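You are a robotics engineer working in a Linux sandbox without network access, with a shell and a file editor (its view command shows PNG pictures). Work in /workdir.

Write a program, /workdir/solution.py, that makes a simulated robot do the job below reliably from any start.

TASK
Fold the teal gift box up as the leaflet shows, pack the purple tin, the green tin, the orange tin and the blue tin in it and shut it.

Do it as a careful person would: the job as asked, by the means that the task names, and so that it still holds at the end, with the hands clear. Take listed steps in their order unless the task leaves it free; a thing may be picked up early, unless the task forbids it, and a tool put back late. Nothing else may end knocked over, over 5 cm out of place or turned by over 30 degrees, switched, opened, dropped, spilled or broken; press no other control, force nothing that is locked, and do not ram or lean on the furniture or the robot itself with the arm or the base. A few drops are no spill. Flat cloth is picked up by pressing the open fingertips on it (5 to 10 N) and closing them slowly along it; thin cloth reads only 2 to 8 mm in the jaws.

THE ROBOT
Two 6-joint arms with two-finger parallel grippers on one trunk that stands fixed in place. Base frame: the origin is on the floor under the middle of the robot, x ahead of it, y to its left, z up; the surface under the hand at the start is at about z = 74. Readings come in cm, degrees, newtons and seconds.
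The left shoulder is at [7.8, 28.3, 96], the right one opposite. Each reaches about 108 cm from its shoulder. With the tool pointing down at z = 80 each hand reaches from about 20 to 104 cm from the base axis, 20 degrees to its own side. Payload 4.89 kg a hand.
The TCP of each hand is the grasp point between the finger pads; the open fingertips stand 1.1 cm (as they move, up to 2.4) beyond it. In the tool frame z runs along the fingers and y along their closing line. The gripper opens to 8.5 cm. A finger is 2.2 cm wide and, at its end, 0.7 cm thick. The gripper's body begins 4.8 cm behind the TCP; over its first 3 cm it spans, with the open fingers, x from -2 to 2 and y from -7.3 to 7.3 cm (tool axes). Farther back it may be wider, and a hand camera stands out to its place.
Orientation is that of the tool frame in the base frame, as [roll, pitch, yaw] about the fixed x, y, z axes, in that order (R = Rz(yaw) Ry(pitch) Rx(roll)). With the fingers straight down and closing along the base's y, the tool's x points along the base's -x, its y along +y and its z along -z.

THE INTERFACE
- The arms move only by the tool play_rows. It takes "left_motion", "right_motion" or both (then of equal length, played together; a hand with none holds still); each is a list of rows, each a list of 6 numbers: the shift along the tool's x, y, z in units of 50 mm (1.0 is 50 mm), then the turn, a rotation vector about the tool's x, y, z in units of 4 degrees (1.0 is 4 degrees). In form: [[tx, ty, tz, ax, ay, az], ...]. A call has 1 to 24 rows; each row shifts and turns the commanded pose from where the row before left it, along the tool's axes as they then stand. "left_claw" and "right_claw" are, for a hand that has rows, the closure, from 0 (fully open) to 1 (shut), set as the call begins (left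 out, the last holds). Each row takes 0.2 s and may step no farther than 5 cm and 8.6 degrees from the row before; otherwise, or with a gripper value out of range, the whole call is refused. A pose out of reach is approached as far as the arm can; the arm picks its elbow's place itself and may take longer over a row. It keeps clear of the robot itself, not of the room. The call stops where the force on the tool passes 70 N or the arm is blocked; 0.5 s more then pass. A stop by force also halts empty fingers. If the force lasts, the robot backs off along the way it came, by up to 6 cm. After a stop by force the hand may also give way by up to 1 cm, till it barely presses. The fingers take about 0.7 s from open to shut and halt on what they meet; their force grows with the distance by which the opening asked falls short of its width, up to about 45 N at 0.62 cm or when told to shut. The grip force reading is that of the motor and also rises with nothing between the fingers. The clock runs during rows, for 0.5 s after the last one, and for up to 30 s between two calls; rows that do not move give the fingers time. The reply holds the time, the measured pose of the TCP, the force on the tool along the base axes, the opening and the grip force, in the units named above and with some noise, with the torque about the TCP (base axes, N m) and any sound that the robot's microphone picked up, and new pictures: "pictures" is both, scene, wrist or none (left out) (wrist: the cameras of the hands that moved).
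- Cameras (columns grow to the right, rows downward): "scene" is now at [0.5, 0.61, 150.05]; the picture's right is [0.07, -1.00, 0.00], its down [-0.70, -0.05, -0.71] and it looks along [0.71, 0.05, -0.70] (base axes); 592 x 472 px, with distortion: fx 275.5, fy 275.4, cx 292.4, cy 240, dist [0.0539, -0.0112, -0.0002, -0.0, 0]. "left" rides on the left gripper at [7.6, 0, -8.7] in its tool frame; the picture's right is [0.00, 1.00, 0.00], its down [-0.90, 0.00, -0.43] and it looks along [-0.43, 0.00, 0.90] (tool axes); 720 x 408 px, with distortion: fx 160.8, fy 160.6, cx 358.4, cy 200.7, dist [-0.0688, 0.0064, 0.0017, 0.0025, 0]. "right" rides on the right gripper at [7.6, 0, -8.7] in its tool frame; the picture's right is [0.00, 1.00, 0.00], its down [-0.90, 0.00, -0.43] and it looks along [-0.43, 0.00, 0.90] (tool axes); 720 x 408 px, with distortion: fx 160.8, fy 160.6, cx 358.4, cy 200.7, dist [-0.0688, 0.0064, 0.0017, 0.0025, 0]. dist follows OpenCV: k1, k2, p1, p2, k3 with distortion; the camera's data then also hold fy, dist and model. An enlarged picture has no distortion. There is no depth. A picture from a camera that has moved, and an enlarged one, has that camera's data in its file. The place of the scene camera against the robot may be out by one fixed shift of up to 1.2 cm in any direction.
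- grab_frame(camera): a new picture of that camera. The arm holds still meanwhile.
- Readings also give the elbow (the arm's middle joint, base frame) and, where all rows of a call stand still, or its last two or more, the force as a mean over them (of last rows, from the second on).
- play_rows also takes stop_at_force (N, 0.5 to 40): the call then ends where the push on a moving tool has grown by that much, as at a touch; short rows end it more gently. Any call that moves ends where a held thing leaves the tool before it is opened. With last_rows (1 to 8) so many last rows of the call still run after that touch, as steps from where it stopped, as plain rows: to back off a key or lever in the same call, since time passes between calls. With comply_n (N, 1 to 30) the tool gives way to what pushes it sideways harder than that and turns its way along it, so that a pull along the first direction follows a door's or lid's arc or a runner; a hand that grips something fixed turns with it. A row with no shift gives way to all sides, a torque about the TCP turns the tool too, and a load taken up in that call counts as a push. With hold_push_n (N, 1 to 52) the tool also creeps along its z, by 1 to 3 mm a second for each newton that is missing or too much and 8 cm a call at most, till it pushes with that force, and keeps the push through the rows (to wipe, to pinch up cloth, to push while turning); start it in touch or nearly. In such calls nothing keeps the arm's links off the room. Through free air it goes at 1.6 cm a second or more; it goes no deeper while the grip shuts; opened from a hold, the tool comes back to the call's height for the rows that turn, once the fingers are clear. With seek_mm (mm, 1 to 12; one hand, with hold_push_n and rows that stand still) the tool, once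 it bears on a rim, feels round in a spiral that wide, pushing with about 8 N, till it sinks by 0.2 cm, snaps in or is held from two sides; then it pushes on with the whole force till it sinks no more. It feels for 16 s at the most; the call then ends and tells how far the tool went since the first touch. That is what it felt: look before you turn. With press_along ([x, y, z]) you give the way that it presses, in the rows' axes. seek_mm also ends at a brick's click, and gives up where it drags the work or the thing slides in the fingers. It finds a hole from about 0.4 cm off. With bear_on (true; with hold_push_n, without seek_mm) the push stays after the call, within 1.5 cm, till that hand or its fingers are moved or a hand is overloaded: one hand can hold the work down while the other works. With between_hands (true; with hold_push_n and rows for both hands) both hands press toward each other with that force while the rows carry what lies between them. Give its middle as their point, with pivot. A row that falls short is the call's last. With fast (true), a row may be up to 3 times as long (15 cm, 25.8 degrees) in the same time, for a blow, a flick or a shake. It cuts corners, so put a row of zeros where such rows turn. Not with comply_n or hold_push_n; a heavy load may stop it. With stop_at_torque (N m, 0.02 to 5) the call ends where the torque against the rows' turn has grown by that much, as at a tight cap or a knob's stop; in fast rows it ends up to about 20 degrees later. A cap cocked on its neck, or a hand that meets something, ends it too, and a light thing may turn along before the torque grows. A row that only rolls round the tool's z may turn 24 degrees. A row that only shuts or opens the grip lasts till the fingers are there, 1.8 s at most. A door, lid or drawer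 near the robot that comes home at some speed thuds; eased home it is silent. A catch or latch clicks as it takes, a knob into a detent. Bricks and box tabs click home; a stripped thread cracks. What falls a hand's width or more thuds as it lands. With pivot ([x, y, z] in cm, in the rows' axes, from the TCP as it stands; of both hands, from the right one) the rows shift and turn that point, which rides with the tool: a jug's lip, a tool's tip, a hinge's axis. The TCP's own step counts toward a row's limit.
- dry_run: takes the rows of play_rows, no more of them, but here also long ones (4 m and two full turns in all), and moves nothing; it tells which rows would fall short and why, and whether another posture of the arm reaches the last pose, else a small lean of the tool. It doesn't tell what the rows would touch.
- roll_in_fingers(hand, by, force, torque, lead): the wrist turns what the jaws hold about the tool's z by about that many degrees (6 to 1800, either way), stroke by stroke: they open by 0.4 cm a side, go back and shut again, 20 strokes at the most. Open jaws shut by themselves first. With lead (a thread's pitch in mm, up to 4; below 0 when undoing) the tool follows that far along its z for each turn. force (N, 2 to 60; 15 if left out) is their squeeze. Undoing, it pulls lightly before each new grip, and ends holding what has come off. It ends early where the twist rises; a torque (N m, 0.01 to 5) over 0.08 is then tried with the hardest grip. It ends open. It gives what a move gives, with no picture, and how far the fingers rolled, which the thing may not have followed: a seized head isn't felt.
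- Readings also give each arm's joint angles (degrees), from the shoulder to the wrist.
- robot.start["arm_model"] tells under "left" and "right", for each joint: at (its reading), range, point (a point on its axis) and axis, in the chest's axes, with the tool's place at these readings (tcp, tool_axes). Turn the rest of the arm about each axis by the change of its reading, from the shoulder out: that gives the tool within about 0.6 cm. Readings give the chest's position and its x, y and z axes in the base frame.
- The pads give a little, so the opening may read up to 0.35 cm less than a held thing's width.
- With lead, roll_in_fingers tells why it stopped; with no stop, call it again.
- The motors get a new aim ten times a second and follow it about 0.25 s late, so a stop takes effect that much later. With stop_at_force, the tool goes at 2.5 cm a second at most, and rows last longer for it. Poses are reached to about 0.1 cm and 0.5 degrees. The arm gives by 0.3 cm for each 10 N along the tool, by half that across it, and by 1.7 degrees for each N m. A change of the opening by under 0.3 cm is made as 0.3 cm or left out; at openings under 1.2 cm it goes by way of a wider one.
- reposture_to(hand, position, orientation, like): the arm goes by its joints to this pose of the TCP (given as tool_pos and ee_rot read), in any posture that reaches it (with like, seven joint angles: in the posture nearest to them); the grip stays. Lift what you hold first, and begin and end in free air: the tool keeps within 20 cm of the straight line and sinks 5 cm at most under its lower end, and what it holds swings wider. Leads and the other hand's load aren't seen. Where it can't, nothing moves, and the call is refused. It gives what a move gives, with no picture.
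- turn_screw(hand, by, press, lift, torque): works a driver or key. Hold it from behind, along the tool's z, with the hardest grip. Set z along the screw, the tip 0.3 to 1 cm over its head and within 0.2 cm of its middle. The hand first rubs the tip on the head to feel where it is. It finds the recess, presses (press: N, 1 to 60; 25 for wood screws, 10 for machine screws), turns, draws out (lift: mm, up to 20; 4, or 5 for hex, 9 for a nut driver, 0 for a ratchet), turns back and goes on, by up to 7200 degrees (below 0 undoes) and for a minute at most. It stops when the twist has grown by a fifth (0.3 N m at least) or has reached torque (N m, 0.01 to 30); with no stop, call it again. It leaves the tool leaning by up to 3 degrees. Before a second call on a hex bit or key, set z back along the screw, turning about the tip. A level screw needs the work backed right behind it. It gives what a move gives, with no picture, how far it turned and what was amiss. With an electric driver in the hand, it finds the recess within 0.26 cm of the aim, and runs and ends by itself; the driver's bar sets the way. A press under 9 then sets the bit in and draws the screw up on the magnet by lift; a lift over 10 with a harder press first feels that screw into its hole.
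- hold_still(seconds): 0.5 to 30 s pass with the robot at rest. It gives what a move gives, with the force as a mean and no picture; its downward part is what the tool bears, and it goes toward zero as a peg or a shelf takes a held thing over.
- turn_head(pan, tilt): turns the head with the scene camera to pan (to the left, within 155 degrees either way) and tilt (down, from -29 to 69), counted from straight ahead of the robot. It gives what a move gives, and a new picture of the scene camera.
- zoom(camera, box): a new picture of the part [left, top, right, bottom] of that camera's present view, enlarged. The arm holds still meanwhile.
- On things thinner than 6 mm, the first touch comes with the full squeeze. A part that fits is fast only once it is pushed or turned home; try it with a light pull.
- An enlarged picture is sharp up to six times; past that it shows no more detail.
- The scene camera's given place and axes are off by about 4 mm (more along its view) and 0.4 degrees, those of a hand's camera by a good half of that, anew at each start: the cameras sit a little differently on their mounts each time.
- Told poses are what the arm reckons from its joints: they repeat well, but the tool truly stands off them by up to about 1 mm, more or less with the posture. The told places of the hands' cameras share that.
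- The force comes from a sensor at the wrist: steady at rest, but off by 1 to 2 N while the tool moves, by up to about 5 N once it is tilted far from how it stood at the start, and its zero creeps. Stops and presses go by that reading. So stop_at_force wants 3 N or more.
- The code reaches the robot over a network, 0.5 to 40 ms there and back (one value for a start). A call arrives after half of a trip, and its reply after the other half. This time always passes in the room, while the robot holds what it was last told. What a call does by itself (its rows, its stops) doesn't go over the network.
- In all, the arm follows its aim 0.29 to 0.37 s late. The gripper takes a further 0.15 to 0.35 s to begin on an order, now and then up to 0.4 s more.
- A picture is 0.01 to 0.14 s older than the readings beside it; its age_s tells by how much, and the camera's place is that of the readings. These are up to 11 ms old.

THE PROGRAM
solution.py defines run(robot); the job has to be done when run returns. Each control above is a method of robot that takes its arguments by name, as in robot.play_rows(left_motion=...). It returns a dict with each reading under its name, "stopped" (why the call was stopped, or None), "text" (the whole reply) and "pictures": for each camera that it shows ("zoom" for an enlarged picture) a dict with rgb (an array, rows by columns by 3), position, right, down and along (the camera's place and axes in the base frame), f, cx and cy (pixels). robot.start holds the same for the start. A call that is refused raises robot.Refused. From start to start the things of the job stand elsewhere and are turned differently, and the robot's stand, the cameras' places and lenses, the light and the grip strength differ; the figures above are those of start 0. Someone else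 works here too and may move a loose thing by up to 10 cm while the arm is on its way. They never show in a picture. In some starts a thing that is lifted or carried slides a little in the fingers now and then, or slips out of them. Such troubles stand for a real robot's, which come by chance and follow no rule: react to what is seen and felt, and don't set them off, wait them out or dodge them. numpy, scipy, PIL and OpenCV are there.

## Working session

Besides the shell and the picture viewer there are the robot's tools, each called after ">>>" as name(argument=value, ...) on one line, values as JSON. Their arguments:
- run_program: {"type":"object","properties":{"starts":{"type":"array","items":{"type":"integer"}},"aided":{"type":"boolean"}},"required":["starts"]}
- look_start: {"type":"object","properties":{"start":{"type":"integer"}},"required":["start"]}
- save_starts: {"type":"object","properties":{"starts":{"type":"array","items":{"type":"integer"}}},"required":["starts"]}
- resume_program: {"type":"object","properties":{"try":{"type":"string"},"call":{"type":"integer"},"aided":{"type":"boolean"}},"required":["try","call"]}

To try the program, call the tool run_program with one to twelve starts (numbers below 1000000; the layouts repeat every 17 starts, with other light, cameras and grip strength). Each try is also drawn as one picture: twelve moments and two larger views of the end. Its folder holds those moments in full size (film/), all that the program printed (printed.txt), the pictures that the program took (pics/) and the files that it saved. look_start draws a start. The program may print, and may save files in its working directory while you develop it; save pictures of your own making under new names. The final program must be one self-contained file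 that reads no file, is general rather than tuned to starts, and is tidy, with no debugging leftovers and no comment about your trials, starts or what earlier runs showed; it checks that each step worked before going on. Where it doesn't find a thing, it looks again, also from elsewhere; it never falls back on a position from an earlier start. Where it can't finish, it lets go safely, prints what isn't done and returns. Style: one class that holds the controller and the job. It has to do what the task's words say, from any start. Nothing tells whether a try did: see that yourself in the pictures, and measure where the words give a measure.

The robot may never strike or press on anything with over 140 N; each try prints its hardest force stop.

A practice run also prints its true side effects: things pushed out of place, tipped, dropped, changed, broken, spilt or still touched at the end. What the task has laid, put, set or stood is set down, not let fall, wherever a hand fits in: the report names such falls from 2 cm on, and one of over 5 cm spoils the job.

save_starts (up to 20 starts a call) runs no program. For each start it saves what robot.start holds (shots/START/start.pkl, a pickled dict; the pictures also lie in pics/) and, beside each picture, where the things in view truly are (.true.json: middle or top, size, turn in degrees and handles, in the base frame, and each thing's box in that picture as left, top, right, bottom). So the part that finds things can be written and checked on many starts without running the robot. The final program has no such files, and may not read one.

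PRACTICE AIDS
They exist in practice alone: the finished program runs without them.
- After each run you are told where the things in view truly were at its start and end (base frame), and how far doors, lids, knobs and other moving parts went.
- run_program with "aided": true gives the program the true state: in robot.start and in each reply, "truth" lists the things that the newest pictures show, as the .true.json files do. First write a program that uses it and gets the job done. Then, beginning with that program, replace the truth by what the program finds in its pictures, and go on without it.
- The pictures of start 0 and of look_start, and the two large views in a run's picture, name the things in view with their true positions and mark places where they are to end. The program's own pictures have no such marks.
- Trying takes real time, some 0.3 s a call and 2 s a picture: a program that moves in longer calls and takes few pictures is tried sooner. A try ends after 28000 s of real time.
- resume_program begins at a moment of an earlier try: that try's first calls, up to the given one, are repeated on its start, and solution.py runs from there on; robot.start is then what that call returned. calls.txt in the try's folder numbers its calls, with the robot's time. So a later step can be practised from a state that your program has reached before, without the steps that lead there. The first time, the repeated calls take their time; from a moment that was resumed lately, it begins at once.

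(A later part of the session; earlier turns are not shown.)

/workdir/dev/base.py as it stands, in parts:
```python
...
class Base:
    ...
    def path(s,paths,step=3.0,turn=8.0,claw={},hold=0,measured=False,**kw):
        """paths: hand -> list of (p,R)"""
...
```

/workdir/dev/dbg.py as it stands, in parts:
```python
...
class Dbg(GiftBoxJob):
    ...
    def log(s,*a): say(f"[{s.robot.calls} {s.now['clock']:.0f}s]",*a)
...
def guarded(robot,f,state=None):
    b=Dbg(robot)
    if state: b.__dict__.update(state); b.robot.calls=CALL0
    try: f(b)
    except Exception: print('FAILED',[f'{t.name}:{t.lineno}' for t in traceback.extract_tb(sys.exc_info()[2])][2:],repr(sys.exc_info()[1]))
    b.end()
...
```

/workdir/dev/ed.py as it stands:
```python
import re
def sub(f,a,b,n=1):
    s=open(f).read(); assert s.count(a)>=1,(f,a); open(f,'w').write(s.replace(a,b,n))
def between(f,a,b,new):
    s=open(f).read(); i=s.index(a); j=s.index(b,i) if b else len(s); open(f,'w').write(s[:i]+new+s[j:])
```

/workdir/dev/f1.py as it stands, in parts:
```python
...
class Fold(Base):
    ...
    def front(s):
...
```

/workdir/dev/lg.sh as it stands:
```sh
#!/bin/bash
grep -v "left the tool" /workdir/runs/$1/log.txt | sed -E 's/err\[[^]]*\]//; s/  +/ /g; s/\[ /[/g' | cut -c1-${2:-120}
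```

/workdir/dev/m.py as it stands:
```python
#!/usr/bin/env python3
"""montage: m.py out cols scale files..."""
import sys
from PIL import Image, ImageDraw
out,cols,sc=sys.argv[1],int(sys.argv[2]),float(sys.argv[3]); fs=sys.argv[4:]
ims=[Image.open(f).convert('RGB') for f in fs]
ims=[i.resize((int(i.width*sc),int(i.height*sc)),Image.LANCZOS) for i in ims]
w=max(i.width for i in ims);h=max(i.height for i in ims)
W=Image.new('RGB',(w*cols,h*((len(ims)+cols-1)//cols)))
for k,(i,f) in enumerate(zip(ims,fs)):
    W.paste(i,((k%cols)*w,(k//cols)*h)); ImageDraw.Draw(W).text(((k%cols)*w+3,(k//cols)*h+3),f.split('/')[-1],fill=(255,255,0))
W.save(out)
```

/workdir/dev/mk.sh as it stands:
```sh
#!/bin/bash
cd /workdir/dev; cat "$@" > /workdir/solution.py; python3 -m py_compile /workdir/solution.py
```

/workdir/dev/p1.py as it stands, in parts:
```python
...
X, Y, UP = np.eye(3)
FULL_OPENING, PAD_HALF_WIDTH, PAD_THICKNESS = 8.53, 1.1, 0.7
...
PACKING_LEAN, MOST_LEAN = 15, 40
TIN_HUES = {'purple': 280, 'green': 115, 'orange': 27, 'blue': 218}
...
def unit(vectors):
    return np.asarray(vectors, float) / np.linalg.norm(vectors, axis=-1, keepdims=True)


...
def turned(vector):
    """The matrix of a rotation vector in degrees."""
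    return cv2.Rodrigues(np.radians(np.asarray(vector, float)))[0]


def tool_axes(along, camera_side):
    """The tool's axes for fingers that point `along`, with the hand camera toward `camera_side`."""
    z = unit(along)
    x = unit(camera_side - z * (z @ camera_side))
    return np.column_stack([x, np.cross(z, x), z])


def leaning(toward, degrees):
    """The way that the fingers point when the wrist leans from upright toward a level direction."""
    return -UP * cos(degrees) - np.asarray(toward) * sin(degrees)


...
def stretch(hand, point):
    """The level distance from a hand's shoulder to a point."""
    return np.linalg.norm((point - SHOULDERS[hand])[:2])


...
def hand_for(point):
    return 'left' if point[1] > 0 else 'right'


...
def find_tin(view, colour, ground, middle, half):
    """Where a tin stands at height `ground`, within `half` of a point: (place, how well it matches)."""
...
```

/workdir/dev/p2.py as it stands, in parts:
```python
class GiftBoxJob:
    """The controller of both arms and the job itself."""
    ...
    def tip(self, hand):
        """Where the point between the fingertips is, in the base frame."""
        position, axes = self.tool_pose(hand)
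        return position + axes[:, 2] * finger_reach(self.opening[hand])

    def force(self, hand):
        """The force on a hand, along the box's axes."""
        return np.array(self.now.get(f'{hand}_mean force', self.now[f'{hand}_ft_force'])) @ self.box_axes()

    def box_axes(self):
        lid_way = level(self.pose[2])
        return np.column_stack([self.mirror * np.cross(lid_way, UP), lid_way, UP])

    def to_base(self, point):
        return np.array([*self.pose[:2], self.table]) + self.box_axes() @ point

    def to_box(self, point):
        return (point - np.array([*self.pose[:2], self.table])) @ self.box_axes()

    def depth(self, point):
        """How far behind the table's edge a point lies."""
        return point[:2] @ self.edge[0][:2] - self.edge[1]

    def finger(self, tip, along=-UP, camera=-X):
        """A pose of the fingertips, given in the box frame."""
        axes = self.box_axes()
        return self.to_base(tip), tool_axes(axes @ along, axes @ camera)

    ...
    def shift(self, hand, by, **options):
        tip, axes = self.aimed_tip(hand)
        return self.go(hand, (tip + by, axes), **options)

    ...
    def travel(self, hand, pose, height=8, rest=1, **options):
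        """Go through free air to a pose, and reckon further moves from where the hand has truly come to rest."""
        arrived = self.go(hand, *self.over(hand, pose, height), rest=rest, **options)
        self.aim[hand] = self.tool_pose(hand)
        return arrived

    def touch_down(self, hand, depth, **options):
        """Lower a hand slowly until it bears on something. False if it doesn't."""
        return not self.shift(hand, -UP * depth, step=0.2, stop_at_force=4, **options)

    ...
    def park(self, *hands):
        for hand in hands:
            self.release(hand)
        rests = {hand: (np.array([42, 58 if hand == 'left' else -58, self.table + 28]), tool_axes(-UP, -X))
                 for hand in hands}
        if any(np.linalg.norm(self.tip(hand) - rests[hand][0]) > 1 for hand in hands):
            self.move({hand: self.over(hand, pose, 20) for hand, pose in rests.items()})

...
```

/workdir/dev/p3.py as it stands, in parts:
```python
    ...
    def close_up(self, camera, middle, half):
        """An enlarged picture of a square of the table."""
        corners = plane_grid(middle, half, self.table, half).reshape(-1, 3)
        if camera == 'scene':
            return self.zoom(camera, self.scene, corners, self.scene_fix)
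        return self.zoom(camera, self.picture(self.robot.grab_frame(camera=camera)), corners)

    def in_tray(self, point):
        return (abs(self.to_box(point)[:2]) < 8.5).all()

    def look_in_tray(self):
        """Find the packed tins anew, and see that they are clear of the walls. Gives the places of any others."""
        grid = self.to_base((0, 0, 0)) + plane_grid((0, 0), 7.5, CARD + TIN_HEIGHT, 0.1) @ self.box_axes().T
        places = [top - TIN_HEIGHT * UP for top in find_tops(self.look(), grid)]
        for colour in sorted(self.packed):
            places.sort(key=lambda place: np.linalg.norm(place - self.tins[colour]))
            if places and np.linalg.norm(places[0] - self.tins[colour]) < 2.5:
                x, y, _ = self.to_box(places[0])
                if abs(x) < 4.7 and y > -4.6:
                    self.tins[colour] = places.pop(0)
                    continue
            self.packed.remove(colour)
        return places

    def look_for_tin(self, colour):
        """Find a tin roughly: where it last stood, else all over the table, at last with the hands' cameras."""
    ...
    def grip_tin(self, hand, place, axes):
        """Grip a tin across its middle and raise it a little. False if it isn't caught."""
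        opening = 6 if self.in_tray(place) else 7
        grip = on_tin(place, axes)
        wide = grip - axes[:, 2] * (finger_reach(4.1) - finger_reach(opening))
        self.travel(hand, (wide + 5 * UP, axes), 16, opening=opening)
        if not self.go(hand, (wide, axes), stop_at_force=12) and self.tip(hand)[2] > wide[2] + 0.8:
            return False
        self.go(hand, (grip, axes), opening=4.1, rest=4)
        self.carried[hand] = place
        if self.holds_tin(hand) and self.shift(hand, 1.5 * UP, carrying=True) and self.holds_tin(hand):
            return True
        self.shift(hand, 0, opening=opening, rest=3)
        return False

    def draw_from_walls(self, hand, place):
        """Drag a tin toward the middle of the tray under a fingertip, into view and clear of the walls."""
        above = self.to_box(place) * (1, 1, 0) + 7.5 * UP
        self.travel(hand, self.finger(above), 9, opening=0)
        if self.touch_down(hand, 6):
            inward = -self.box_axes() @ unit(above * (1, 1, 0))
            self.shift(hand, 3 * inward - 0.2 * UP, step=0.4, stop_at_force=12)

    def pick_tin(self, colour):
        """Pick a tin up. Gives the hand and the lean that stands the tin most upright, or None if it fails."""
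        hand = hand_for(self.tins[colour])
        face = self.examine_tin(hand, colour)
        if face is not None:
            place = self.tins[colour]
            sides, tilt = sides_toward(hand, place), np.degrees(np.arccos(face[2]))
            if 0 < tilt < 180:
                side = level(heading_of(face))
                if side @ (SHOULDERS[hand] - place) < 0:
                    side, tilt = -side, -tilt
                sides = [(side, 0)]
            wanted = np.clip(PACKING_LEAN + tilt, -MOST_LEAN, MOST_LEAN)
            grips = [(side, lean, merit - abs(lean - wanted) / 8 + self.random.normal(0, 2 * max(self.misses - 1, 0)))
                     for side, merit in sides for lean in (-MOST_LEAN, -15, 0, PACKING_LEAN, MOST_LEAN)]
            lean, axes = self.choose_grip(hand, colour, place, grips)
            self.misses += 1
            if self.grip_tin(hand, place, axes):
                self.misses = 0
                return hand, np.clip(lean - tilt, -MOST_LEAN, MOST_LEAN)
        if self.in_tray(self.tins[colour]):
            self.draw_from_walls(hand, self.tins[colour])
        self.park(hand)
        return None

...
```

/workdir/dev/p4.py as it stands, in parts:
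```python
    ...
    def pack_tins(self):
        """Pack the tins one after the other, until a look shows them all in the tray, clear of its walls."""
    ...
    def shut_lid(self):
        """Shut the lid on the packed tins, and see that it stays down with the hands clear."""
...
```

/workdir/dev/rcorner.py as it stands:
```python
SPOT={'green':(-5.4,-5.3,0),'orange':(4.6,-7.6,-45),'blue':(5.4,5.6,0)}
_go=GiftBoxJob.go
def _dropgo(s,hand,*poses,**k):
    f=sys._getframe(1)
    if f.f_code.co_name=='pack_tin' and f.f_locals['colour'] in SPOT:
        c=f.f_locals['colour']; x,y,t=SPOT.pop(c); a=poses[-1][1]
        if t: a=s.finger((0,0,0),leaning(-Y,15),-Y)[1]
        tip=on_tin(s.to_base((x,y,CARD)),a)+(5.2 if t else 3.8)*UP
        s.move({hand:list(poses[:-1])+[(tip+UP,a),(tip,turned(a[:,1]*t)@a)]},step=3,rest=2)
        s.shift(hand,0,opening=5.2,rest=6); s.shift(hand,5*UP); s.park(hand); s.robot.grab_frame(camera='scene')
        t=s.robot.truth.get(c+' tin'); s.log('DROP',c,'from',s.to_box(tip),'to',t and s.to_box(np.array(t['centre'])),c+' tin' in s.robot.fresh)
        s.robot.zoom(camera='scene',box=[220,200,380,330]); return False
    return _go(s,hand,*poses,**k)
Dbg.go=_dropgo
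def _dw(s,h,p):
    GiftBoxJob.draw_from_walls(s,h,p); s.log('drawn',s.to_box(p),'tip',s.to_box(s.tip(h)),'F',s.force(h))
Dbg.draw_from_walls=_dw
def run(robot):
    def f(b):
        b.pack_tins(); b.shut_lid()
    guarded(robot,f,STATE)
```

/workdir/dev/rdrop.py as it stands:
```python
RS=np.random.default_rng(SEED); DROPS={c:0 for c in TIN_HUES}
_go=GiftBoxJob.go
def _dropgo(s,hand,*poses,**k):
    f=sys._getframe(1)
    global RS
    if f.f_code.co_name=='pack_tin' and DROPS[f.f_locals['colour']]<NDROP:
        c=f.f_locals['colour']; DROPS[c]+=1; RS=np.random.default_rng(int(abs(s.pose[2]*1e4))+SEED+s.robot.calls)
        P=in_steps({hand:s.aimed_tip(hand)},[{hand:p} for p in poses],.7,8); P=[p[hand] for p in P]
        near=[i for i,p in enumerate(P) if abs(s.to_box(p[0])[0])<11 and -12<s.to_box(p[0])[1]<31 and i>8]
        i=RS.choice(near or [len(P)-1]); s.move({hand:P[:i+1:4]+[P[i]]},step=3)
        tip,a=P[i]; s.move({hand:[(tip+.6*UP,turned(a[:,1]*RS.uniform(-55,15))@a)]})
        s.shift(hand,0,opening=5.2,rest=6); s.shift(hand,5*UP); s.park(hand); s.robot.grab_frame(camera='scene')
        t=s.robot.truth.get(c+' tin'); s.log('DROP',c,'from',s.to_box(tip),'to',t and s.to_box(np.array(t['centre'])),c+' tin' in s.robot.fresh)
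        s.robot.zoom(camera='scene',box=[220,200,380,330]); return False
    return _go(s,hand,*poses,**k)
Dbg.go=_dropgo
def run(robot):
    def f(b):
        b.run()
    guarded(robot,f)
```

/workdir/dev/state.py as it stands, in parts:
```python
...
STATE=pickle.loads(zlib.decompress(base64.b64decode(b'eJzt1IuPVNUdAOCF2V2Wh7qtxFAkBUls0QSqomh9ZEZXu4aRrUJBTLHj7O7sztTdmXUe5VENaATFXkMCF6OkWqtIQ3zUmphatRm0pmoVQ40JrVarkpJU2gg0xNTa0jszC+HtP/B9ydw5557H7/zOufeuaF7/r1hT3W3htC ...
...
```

```bash
cd /workdir/dev; cat > /tmp/e.py <<'E'
import sys; sys.path.insert(0,'/workdir/dev')
from ed import *
sub('p3.py','''    def in_tray(self, point):
        return (abs(self.to_box(point)[:2]) < 8.5).all()''','''    def in_tray(self, point, half=8.5):
        return (abs(self.to_box(point)[:2]) < half).all()''')
sub('p3.py','''        opening = 6 if self.in_tray(place) else 7
''','''        pads = [place + axes @ (x * PAD_HALF_WIDTH, y * (3 + PAD_THICKNESS), 0) for x in (-1, 1) for y in (-1, 1)]
        if self.in_tray(place) and not all(self.in_tray(pad, 7.9) for pad in pads):
            return False
        opening = 6 if self.in_tray(place) else 7
''')
between('p3.py','''        above = self.to_box(place) * (1, 1, 0)''','''    def pick_tin''','''        outward = unit(self.to_box(place) * (1, 1, 0))
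        x, y, _ = np.clip(self.to_box(place) + 1.4 * outward, -6.5, 6.5)
        self.travel(hand, self.finger((x, y, 7.5)), 9, opening=0)
        self.touch_down(hand, 6)
        self.shift(hand, self.box_axes() @ (-3 * outward - 0.2 * UP), step=0.4, stop_at_force=12)

''')
E
python3 /tmp/e.py; ./mk.sh p1.py p2.py p3.py p4.py dbg.py state.py rcorner.py
```

```text
(no output)
```

>>> resume_program(try="070_start27", call=206, aided=true)

```text
start 27: the program ran to its end; ended at 912 s after 237 calls; force stops 0; side effects: none; picture: runs/073_start27/film.png
truly, at the start (base frame, cm): teal gift box middle [74.5, -9.8, 74.1], turned 9.0 degrees; purple tin middle [76.1, -33.7, 75.1], turned -42.0 degrees; teal gift box inside top [74.5, -9.6, 74.3], turned 9.0 degrees; green tin middle [87.7, 28.7, 75.1], turned 72.0 degrees; orange tin middle [87.8, -34.6, 75.1], turned 175.0 degrees; blue tin middle [90.6, 18.8, 75.1], turned -74.0 degrees; teal gift box left front ear middle [66.0, -22.2, 74.1], turned to -0.0 degrees (shut 90.0, open 0.0); teal gift box inner wall middle [76.8, -25.4, 74.1], turned to 0.0 degrees (shut 90.0, open 0.0); teal gift box wall top middle [76.5, -22.9, 74.1], turned to 0.0 degrees (shut 90.0, open 0.0); teal gift box front wall middle [76.1, -20.5, 74.1], turned to -0.0 degrees (shut 90.0, open 0.0); teal gift box left side middle [64.3, -11.3, 74.1], turned to 0.0 degrees (shut 90.0, open 0.0); teal gift box right front ear middle [86.3, -19.2, 74.1], turned to -0.0 degrees (shut 90.0, open 0.0); teal gift box right side middle [84.7, -8.2, 74.1], turned to 0.0 degrees (shut 90.0, open 0.0); teal gift box left back ear middle [62.7, -0.7, 74.1], turned to 0.0 degrees (shut 90.0, open 0.0)
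truly, at the end (base frame, cm): teal gift box middle [71.8, -6.8, 74.1], turned 3.0 degrees; purple tin middle [75.2, -9.8, 75.4], turned -92.0 degrees; teal gift box inside top [71.8, -6.6, 74.3], turned 3.0 degrees; green tin middle [68.8, -10.1, 75.4], turned 127.0 degrees; orange tin middle [74.8, -3.6, 75.4], turned 132.0 degrees; blue tin middle [74.9, 0.7, 76.6], turned 166.0 degrees
truly, parts that move: teal gift box left front ear turns from 90 (shut) to 0 (open) degrees: -0 at the start, -0 to 89.5 on the way, 89.5 at the end; teal gift box inner wall turns from 90 (shut) to 0 (open) degrees: 0 at the start, 0 to 89.3 on the way, 89.3 at the end; teal gift box wall top turns from 90 (shut) to 0 (open) degrees: 0 at the start, 0 to 89.8 on the way, 89.7 at the end; teal gift box front wall turns from 90 (shut) to 0 (open) degrees: -0 at the start, -0 to 89.3 on the way, 89.3 at the end; teal gift box left side turns from 90 (shut) to 0 (open) degrees: 0 at the start, 0 to 89.2 on the way, 89.1 at the end; teal gift box right front ear turns from 90 (shut) to 0 (open) degrees: -0 at the start, -0 to 89.5 on the way, 89.5 at the end; teal gift box right side turns from 90 (shut) to 0 (open) degrees: 0 at the start, 0 to 89.2 on the way, 89.1 at the end; teal gift box left back ear turns from 90 (shut) to 0 (open) degrees: 0 at the start, 0 to 87.1 on the way, 87 at the end
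FAILED ['pack_tins:1390'] RuntimeError("the tins can't all be packed")
nS89 fS89 nFe90 fFe90 FW89 WT90 IW89 nBe87 fBe84 nW93 fW96 fl49 BW35
```

```bash
cd /workdir/dev; ./lg.sh 073_start27 150 | grep -v "heard" | head -60
```

```text
[209 479s] look [71.84 -7.19 90.69] s0.91 
[216 485s] examine purple (array([3.92, -26.63, 0.00]), array([0.00, 0.00, 1.00])) err [-0.02 -0.08 0.02]
[220 494s] pick purple [76.08 -33.78] ('right', np.float64(15.0)) 4.6
[227 510s] look [71.84 -7.19 90.67] s0.91 
[234 517s] examine green (array([16.05, 35.58, 0.00]), array([0.00, 0.00, 1.00])) err [-0.22 -0.13 0.02]
[238 527s] pick green [87.48 28.57] ('left', np.float64(15.0)) 4.56
[244 543s] DROP green from [-5.27 -5.17 4.69] to [-5.40 -5.04 1.38] True
[246 543s] look [71.85 -7.48 91.54] s0.91 
[252 550s] examine green None err [0.40 -0.15 -0.01]
[256 562s] drawn [-5.08 -4.84 0.27] tip [-3.86 -3.74 2.47] F [-2.64 -1.53 6.10]
[257 567s] pick green [66.90 -12.45] None None
[258 567s] look [71.86 -7.48 91.54] s0.90 
[264 573s] examine green (array([-3.86, -3.32, 0.27]), array([0.00, 0.00, 1.00])) err [-0.01 -0.20 -0.01]
[264 573s] grip [68.09 -10.90 74.29] -138 0
[268 583s] pick green [68.09 -10.90] ('right', np.float64(0.0)) 4.51
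[268 583s] grip [68.62 -33.02 74.02] -172 0.0
[275 598s] look [71.85 -7.48 91.53] s0.90 
[282 604s] examine green (array([-3.79, -25.54, 0.00]), array([0.00, 0.00, 1.00])) err [-0.06 -0.11 0.02]
[286 614s] pick green [68.74 -33.11] ('right', np.float64(15.0)) 4.51
[293 629s] look [71.85 -7.48 91.54] s0.90 
[300 635s] examine orange (array([15.17, -27.68, 0.00]), array([0.00, 0.00, 1.00])) err [-0.05 -0.14 0.02]
[304 645s] pick orange [87.75 -34.74] ('right', np.float64(15.0)) 4.56
[310 659s] DROP orange from [4.60 -7.42 6.09] to [4.84 -15.56 1.08] True
[312 659s] look [71.79 -7.00 92.46] s0.90 
[313 659s] tin orange [77.00 -23.01] true [77.1, -22.9, 75.1]
[319 666s] examine orange (array([4.47, -16.30, 0.00]), array([0.00, 0.00, 1.00])) err [-0.15 -0.20 0.02]
[323 675s] pick orange [76.95 -23.10] ('right', np.float64(15.0)) 4.6
[330 691s] look [71.78 -7.00 92.44] s0.90 
[338 699s] tin blue [90.94 17.76] true [90.6, 18.8, 75.1]
[344 706s] examine blue (array([19.66, 24.83, 0.00]), array([0.00, 0.00, 1.00])) err [-0.24 -0.16 0.02]
[348 716s] pick blue [90.36 18.64] ('left', np.float64(15.0)) 4.6
[354 731s] DROP blue from [5.53 5.47 4.69] to [3.34 7.46 2.58] True
[356 731s] look [71.78 -6.99 92.46] s0.90 
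[362 738s] examine blue (array([3.24, 7.45, 1.33]), array([0.31, 0.95, 0.01])) err [-0.11 -0.01 -0.15]
[362 738s] grip [74.69 0.59 75.35] 72 0
[365 748s] drawn [3.24 7.45 1.33] tip [2.50 3.79 4.57] F [0.20 -0.11 0.50]
[366 754s] pick blue [74.69 0.59] None None
[367 754s] look [71.77 -7.00 92.45] s0.90 
[373 761s] examine blue (array([3.26, 7.43, 1.43]), array([0.35, 0.94, 0.03])) err [-0.09 -0.03 -0.05]
[373 761s] grip [74.71 0.57 75.45] 70 0
[376 771s] drawn [3.26 7.43 1.43] tip [2.67 3.84 4.56] F [0.60 -0.13 0.40]
[377 776s] pick blue [74.71 0.57] None None
[378 776s] look [71.78 -6.98 92.47] s0.90 
[384 784s] examine blue (array([3.26, 7.41, 1.21]), array([0.34, 0.94, 0.04])) err [-0.09 -0.04 -0.27]
[384 784s] grip [74.71 0.56 75.23] 70 0
[387 794s] drawn [3.26 7.41 1.21] tip [2.56 3.82 4.60] F [0.63 0.57 0.30]
[388 799s] pick blue [74.71 0.56] None None
[389 799s] look [71.77 -6.99 92.47] s0.90 
[395 806s] examine blue (array([3.17, 7.44, 1.49]), array([0.32, 0.95, 0.00])) err [-0.17 -0.01 0.01]
[395 806s] grip [74.63 0.59 75.51] 71 0
[398 816s] drawn [3.17 7.44 1.49] tip [2.54 3.63 4.55] F [0.22 0.39 0.50]
[399 821s] pick blue [74.63 0.59] None None
[400 821s] look [71.77 -6.99 92.45] s0.90 
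[406 829s] examine blue (array([3.23, 7.44, 1.40]), array([0.32, 0.95, 0.01])) err [-0.12 -0.13 -0.08]
[406 829s] grip [74.68 0.57 75.42] 72 -40
[409 839s] drawn [3.23 7.44 1.40] tip [2.52 3.77 4.57] F [0.63 0.67 0.20]
[410 844s] pick blue [74.68 0.57] None None
[411 844s] look [71.77 -6.98 92.46] s0.90 
[417 851s] examine blue (array([3.20, 7.41, 1.46]), array([0.34, 0.94, -0.02])) err [-0.15 -0.14 -0.02]
[417 851s] grip [74.65 0.56 75.48] 70 -15
```

```bash
cd /workdir/dev; cat > /tmp/e.py <<'E'
import sys; sys.path.insert(0,'/workdir/dev')
from ed import *
sub('p3.py','''    def in_tray(self, point, half=8.5):
        return (abs(self.to_box(point)[:2]) < half).all()''','''    def in_tray(self, point):
        return (abs(self.to_box(point)[:2]) < 8.5).all()

    def room(self, point):
        """How far a point lies inside the tray's sides and front."""
        x, y, _ = self.to_box(point)
        return min(7.95 - abs(x), 7.85 + y)''')
sub('p3.py','''            if places and np.linalg.norm(places[0] - self.tins[colour]) < 2.5:
                x, y, _ = self.to_box(places[0])
                if abs(x) < 4.7 and y > -4.6:
                    self.tins[colour] = places.pop(0)
                    continue
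            self.packed.remove(colour)
''','''            if places and np.linalg.norm(places[0] - self.tins[colour]) < 2.5 and self.room(places[0]) > 3.25:
                self.tins[colour] = places.pop(0)
            else:
                self.packed.remove(colour)
''')
sub('p3.py',"not all(self.in_tray(pad, 7.9) for pad in pads)","min(map(self.room, pads)) < 0")
between('p3.py','''        outward = unit(self.to_box(place) * (1, 1, 0))''','''    def pick_tin''','''        spot = self.to_box(place)
        outward = turned(UP * self.random.normal(0, 10 * self.misses)) @ unit(spot * (1, 1, 0))
        limit = 6.5 if spot[2] < 1 else 9
        x, y, _ = np.clip(spot + 1.3 * outward, -limit, limit)
        self.travel(hand, self.finger((x, y, 7.5)), 9, opening=0)
        self.touch_down(hand, 6)
        self.shift(hand, self.box_axes() @ (-3.3 * outward - 0.2 * UP), step=0.4, stop_at_force=15)

''')
E
python3 /tmp/e.py; cp state.py state27.py; python3 st.py 073_start27 356; cat > r.py <<'E'
def _dw(s,h,p):
    GiftBoxJob.draw_from_walls(s,h,p); s.log('drawn',s.to_box(p),'tip',s.to_box(s.tip(h)),'F',s.force(h))
Dbg.draw_from_walls=_dw
def run(robot):
    def f(b):
        b.pack_tins(); b.shut_lid()
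    guarded(robot,f,STATE)
E
./mk.sh p1.py p2.py p3.py p4.py dbg.py state.py r.py; cp ../solution.py /tmp/s1.py; python3 st.py 072_start27 298; ./mk.sh p1.py p2.py p3.py p4.py dbg.py state.py r.py; cp ../solution.py /tmp/s2.py; cp /tmp/s1.py ../solution.py
```

```text
(no output)
```

>>> resume_program(try="073_start27", call=356, aided=true)

```text
start 27: the program ran to its end; ended at 801 s after 37 calls; force stops 0; side effects: wj tin blue is still touched; picture: runs/074_start27/film.png
truly, at the start (base frame, cm): teal gift box middle [74.5, -9.8, 74.1], turned 9.0 degrees; purple tin middle [76.1, -33.7, 75.1], turned -42.0 degrees; teal gift box inside top [74.5, -9.6, 74.3], turned 9.0 degrees; green tin middle [87.7, 28.7, 75.1], turned 72.0 degrees; orange tin middle [87.8, -34.6, 75.1], turned 175.0 degrees; blue tin middle [90.6, 18.8, 75.1], turned -74.0 degrees; teal gift box left front ear middle [66.0, -22.2, 74.1], turned to -0.0 degrees (shut 90.0, open 0.0); teal gift box inner wall middle [76.8, -25.4, 74.1], turned to 0.0 degrees (shut 90.0, open 0.0); teal gift box wall top middle [76.5, -22.9, 74.1], turned to 0.0 degrees (shut 90.0, open 0.0); teal gift box front wall middle [76.1, -20.5, 74.1], turned to -0.0 degrees (shut 90.0, open 0.0); teal gift box left side middle [64.3, -11.3, 74.1], turned to 0.0 degrees (shut 90.0, open 0.0); teal gift box right front ear middle [86.3, -19.2, 74.1], turned to -0.0 degrees (shut 90.0, open 0.0); teal gift box right side middle [84.7, -8.2, 74.1], turned to 0.0 degrees (shut 90.0, open 0.0); teal gift box left back ear middle [62.7, -0.7, 74.1], turned to 0.0 degrees (shut 90.0, open 0.0)
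truly, at the end (base frame, cm): teal gift box middle [71.9, -6.8, 74.1], turned 3.0 degrees; purple tin middle [75.3, -9.9, 75.4], turned -91.0 degrees; teal gift box inside top [71.9, -6.6, 74.3], turned 3.0 degrees; green tin middle [68.2, -10.7, 75.4], turned 130.0 degrees; orange tin middle [70.5, -6.7, 75.4], turned 140.0 degrees; blue tin middle [68.6, -3.8, 77.6], turned -175.0 degrees; teal gift box left back ear middle [65.7, 1.3, 76.3], turned to 87.0 degrees (shut 90.0, open 0.0); teal gift box left side middle [63.7, -7.2, 76.3], turned to 89.1 degrees (shut 90.0, open 0.0); teal gift box back wall middle [71.4, 3.6, 75.4], turned to 34.9 degrees (shut 90.0, open 0.0); teal gift box right back ear middle [77.2, 2.0, 76.3], turned to 83.8 degrees (shut 90.0, open 0.0); teal gift box inner wall middle [72.3, -14.8, 76.3], turned to 89.4 degrees (shut 90.0, open 0.0); teal gift box left front ear middle [66.8, -15.4, 76.3], turned to 89.5 degrees (shut 90.0, open 0.0); teal gift box wall top middle [72.3, -15.2, 78.5], turned to 89.7 degrees (shut 90.0, open 0.0); teal gift box right side middle [80.1, -6.4, 76.3], turned to 89.1 degrees (shut 90.0, open 0.0); teal gift box front wall middle [72.3, -15.5, 76.3], turned to 89.3 degrees (shut 90.0, open 0.0); teal gift box right front ear middle [77.7, -14.9, 76.3], turned to 89.5 degrees (shut 90.0, open 0.0)
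truly, parts that move: teal gift box left front ear turns from 90 (shut) to 0 (open) degrees: -0 at the start, -0 to 89.5 on the way, 89.5 at the end; teal gift box inner wall turns from 90 (shut) to 0 (open) degrees: 0 at the start, 0 to 89.4 on the way, 89.4 at the end; teal gift box wall top turns from 90 (shut) to 0 (open) degrees: 0 at the start, 0 to 89.8 on the way, 89.7 at the end; teal gift box front wall turns from 90 (shut) to 0 (open) degrees: -0 at the start, -0 to 89.3 on the way, 89.3 at the end; teal gift box left side turns from 90 (shut) to 0 (open) degrees: 0 at the start, 0 to 89.2 on the way, 89.1 at the end; teal gift box right front ear turns from 90 (shut) to 0 (open) degrees: -0 at the start, -0 to 89.5 on the way, 89.5 at the end; teal gift box right side turns from 90 (shut) to 0 (open) degrees: 0 at the start, 0 to 89.2 on the way, 89.1 at the end; teal gift box left back ear turns from 90 (shut) to 0 (open) degrees: 0 at the start, 0 to 87.1 on the way, 87 at the end
FAILED ['pack_tins:1394', 'pack_tin:1377'] RuntimeError('the blue tin finds nothing to stand on')
nS89 fS89 nFe90 fFe90 FW89 WT90 IW89 nBe87 fBe84 nW93 fW96 fl49 BW35
```

```bash
cd /workdir/dev; ./lg.sh 074_start27 150 | grep -v "heard" | head -40; cp /tmp/s2.py ../solution.py
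```

```text
[357 731s] look [71.82 -7.00 92.46] s0.90 
[363 738s] examine blue (array([5.42, 6.02, 1.42]), array([0.37, 0.66, 0.65])) err [0.18 -0.16 -0.16]
[363 738s] grip [76.98 -0.76 75.44] -120 -15
[366 749s] drawn [5.42 6.02 1.42] tip [3.75 4.77 3.42] F [-0.30 0.01 0.60]
[367 754s] pick blue [76.98 -0.76] None None
[368 754s] look [71.82 -7.00 92.48] s0.91 
[374 761s] examine blue None err [-2.51 -4.05 -0.01]
[378 774s] drawn [1.20 0.80 0.27] tip [-0.64 0.29 2.47] F [2.15 1.11 4.20]
[379 779s] pick blue [72.99 -6.15] None None
[380 779s] look [71.83 -7.00 92.51] s0.91 
[386 785s] examine blue (array([3.92, 4.54, 0.27]), array([0.00, 0.00, 1.00])) err [0.05 -0.20 -0.01]
[390 795s] pick blue [75.55 -2.30] ('right', np.float64(15.0)) 4.6
[393 801s] scores 
[393 801s] end nS89 fS89 nFe90 fFe90 FW89 WT90 IW89 nBe87 fBe84 nW93 fW96 fl49 BW35
```

>>> resume_program(try="072_start27", call=298, aided=true)

```text
start 27: the program ran to its end; ended at 764 s after 76 calls; force stops 0; side effects: none; picture: runs/075_start27/film.png
truly, at the start (base frame, cm): teal gift box middle [74.5, -9.8, 74.1], turned 9.0 degrees; purple tin middle [76.1, -33.7, 75.1], turned -42.0 degrees; teal gift box inside top [74.5, -9.6, 74.3], turned 9.0 degrees; green tin middle [87.7, 28.7, 75.1], turned 72.0 degrees; orange tin middle [87.8, -34.6, 75.1], turned 175.0 degrees; blue tin middle [90.6, 18.8, 75.1], turned -74.0 degrees; teal gift box left front ear middle [66.0, -22.2, 74.1], turned to -0.0 degrees (shut 90.0, open 0.0); teal gift box inner wall middle [76.8, -25.4, 74.1], turned to 0.0 degrees (shut 90.0, open 0.0); teal gift box wall top middle [76.5, -22.9, 74.1], turned to 0.0 degrees (shut 90.0, open 0.0); teal gift box front wall middle [76.1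, -20.5, 74.1], turned to -0.0 degrees (shut 90.0, open 0.0); teal gift box left side middle [64.3, -11.3, 74.1], turned to 0.0 degrees (shut 90.0, open 0.0); teal gift box right front ear middle [86.3, -19.2, 74.1], turned to -0.0 degrees (shut 90.0, open 0.0); teal gift box right side middle [84.7, -8.2, 74.1], turned to 0.0 degrees (shut 90.0, open 0.0); teal gift box left back ear middle [62.7, -0.7, 74.1], turned to 0.0 degrees (shut 90.0, open 0.0)
truly, at the end (base frame, cm): teal gift box middle [70.0, -9.2, 74.1], turned -2.0 degrees; purple tin middle [73.2, -12.5, 75.4], turned 161.0 degrees; teal gift box inside top [70.0, -9.0, 74.3], turned -2.0 degrees; green tin middle [66.6, -12.2, 75.4], turned -164.0 degrees; orange tin middle [73.3, -6.0, 75.4], turned -147.0 degrees; blue tin middle [90.6, 18.8, 75.1], turned -74.0 degrees
truly, parts that move: teal gift box left front ear turns from 90 (shut) to 0 (open) degrees: -0 at the start, -0 to 89.5 on the way, 89.5 at the end; teal gift box inner wall turns from 90 (shut) to 0 (open) degrees: 0 at the start, 0 to 89.2 on the way, 86.6 at the end; teal gift box wall top turns from 90 (shut) to 0 (open) degrees: 0 at the start, 0 to 93 on the way, 92.4 at the end; teal gift box front wall turns from 90 (shut) to 0 (open) degrees: -0 at the start, -0 to 89.4 on the way, 89.3 at the end; teal gift box left side turns from 90 (shut) to 0 (open) degrees: 0 at the start, 0 to 89.5 on the way, 89.5 at the end; teal gift box right front ear turns from 90 (shut) to 0 (open) degrees: -0 at the start, -0 to 89.5 on the way, 89.5 at the end; teal gift box right side turns from 90 (shut) to 0 (open) degrees: 0 at the start, 0 to 89.5 on the way, 89.5 at the end; teal gift box left back ear turns from 90 (shut) to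 0 (open) degrees: 0 at the start, 0 to 87.1 on the way, 87 at the end
FAILED ['pack_tins:1391', '_tin:1584', 'look_for_tin:899'] RuntimeError("the blue tin isn't seen")
nS90 fS90 nFe90 fFe90 FW89 WT92 IW87 nBe87 fBe85 nW93 fW96 fl49 BW31
```

```bash
cd /workdir/dev; ./lg.sh 075_start27 150 | grep -v "heard" | head -50
```

```text
[302 639s] look [69.99 -9.34 87.46] s0.90 
[308 646s] examine purple (array([7.77, -16.32, 0.00]), array([0.00, 0.00, 1.00])) err [-0.08 -0.09 0.02]
[312 656s] pick purple [77.02 -25.99] ('right', np.float64(15.0)) 4.6
[319 671s] look [69.99 -9.34 87.45] s0.90 
[325 677s] examine green (array([-3.38, -3.12, 0.27]), array([0.00, 0.00, 1.00])) err [0.07 -0.21 -0.01]
[329 688s] pick green [66.47 -12.31] ('right', np.float64(15.0)) 4.6
[336 703s] look [69.98 -9.35 87.43] s0.90 
[343 710s] examine orange (array([18.85, -24.59, 0.00]), array([0.00, 0.00, 1.00])) err [-0.10 -0.16 0.02]
[347 719s] pick orange [87.70 -34.76] ('right', np.float64(15.0)) 4.56
[354 735s] look [69.97 -9.34 87.42] s0.90 
[374 764s] scores os0.76
[374 764s] end nS90 fS90 nFe90 fFe90 FW89 WT92 IW87 nBe87 fBe85 nW93 fW96 fl49 BW31
```

```bash
cd /workdir/runs/075_start27/pics; ls | grep png | tail -13 | tr '\n' ' '; F=$(ls | grep png | tail -12); set -- $F; python3 /workdir/dev/m.py /workdir/pics/a.png 2 0.7 $1 $5 $6 $9
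```

```text
404_zoom.png 405_zoom.png 406_zoom.png 407_zoom.png 408_zoom.png 410_left.png 411_zoom.png 414_right.png 415_zoom.png 418_left.png 419_zoom.png 422_right.png 423_zoom.png 
```

View /workdir/pics/a.png

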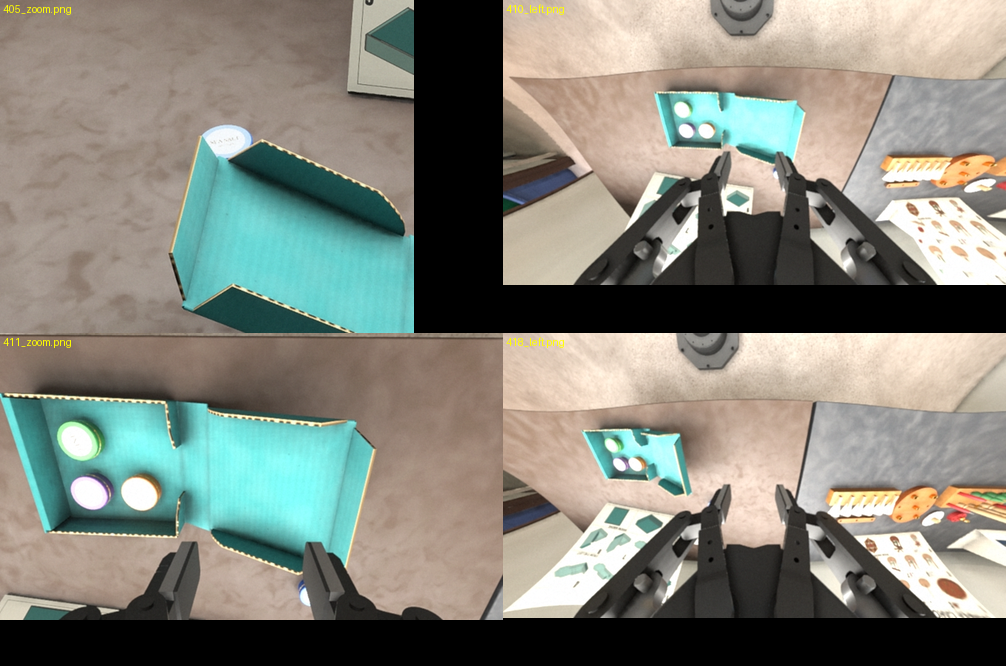

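```bash
cd /workdir/dev; cat > /tmp/e.py <<'E'
import sys; sys.path.insert(0,'/workdir/dev')
from ed import *
between('p3.py','''        along = np.cross(UP, self.edge[0])
        middle = self.to_base((0, 8, 0))''','''    def examine_tin''','''        def untried(place):
            return all(np.linalg.norm(place - other) > 6 for other in self.not_at[colour])

        inward, last = self.edge[0], self.tins.get(colour)
        along = np.cross(UP, inward)
        middle = self.to_base((0, 8, 0))
        middle += inward * (21 - self.depth(middle))
        looks = [('scene', last, 14)] if last is not None else []
        looks += [('scene', middle + along * side, 25) for side in (36, -36, 0)]
        looks += [('left' if side > 0 else 'right', middle + along * side, 21) for side in (12, -12, 35, -35)]
        best, best_score = (last, 0.3) if last is not None and untried(last) else (None, 0.15)
        for camera, spot, half in looks:
            if best_score > 0.45 or camera != 'scene' and best is not None:
                break
            if camera != 'scene':
                self.travel(camera, (spot - 2 * inward + 22 * UP, tool_axes(leaning(-inward, 25), -inward)), 20)
            place, score = find_tin(self.close_up(camera, spot, half), colour, self.table, spot, half)
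            if camera != 'scene':
                self.park(camera)
            if score > best_score and 0 < self.depth(place) < 55 and stretch(hand_for(place), place) < 112:
                if score > 0.45 or untried(place):
                    best, best_score = place, score
        if best is None:
            raise RuntimeError(f"the {colour} tin isn't seen")
        self.tins[colour] = best
        return best

''')
between('p4.py','''            colour = next((colour for colour in TIN_HUES''','''        raise RuntimeError("the tins can't all''','''            left = [colour for colour in TIN_HUES if colour not in self.packed]
            if not left:
                return
            colour = min(left, key=lambda colour: len(self.not_at[colour]))
            if strays:
                self.tins[colour] = strays[0]
            else:
                self.look_for_tin(colour)
            held = self.pick_tin(colour)
            if held:
                (self.pack_tin if held[1] == PACKING_LEAN and not strays else self.set_aside)(colour, *held)
''')
E
python3 /tmp/e.py; sed -n '/def pack_tins/,/def on_front/p' p4.py
```

```text
    def pack_tins(self):
        """Pack the tins one after the other, until a look shows them all in the tray, clear of its walls."""
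        self.park(*HANDS)
        for _ in range(16):
            strays = self.look_in_tray()
            left = [colour for colour in TIN_HUES if colour not in self.packed]
            if not left:
                return
            colour = min(left, key=lambda colour: len(self.not_at[colour]))
            if strays:
                self.tins[colour] = strays[0]
            else:
                self.look_for_tin(colour)
            held = self.pick_tin(colour)
            if held:
                (self.pack_tin if held[1] == PACKING_LEAN and not strays else self.set_aside)(colour, *held)
        raise RuntimeError("the tins can't all be packed")

    def on_front_wall(self, lean, sink):
```

```bash
cd /workdir/dev; cat > /tmp/e.py <<'E'
import sys; sys.path.insert(0,'/workdir/dev')
from ed import *
sub('p4.py','''            colour = min(left, key=lambda colour: len(self.not_at[colour]))
            if strays:
                self.tins[colour] = strays[0]
            else:
                self.look_for_tin(colour)
''','''            if strays:
                colour = min(left, key=lambda colour: len(self.not_at[colour]))
                self.tins[colour] = strays[0]
            else:
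                colour = left[0]
                self.look_for_tin(colour)
''')
open('dbg.py','a').write('''def _dw(s,h,p):
    GiftBoxJob.draw_from_walls(s,h,p); s.log('drawn',s.to_box(p),'tip',s.to_box(s.tip(h)),'F',s.force(h))
Dbg.draw_from_walls=_dw
''')
E
python3 /tmp/e.py; cat seed.py; echo "SEED=11; NDROP=1" > seed.py; ./mk.sh p1.py p2.py p3.py p4.py dbg.py seed.py rdrop.py
```

```text
SEED=1; NDROP=1
```

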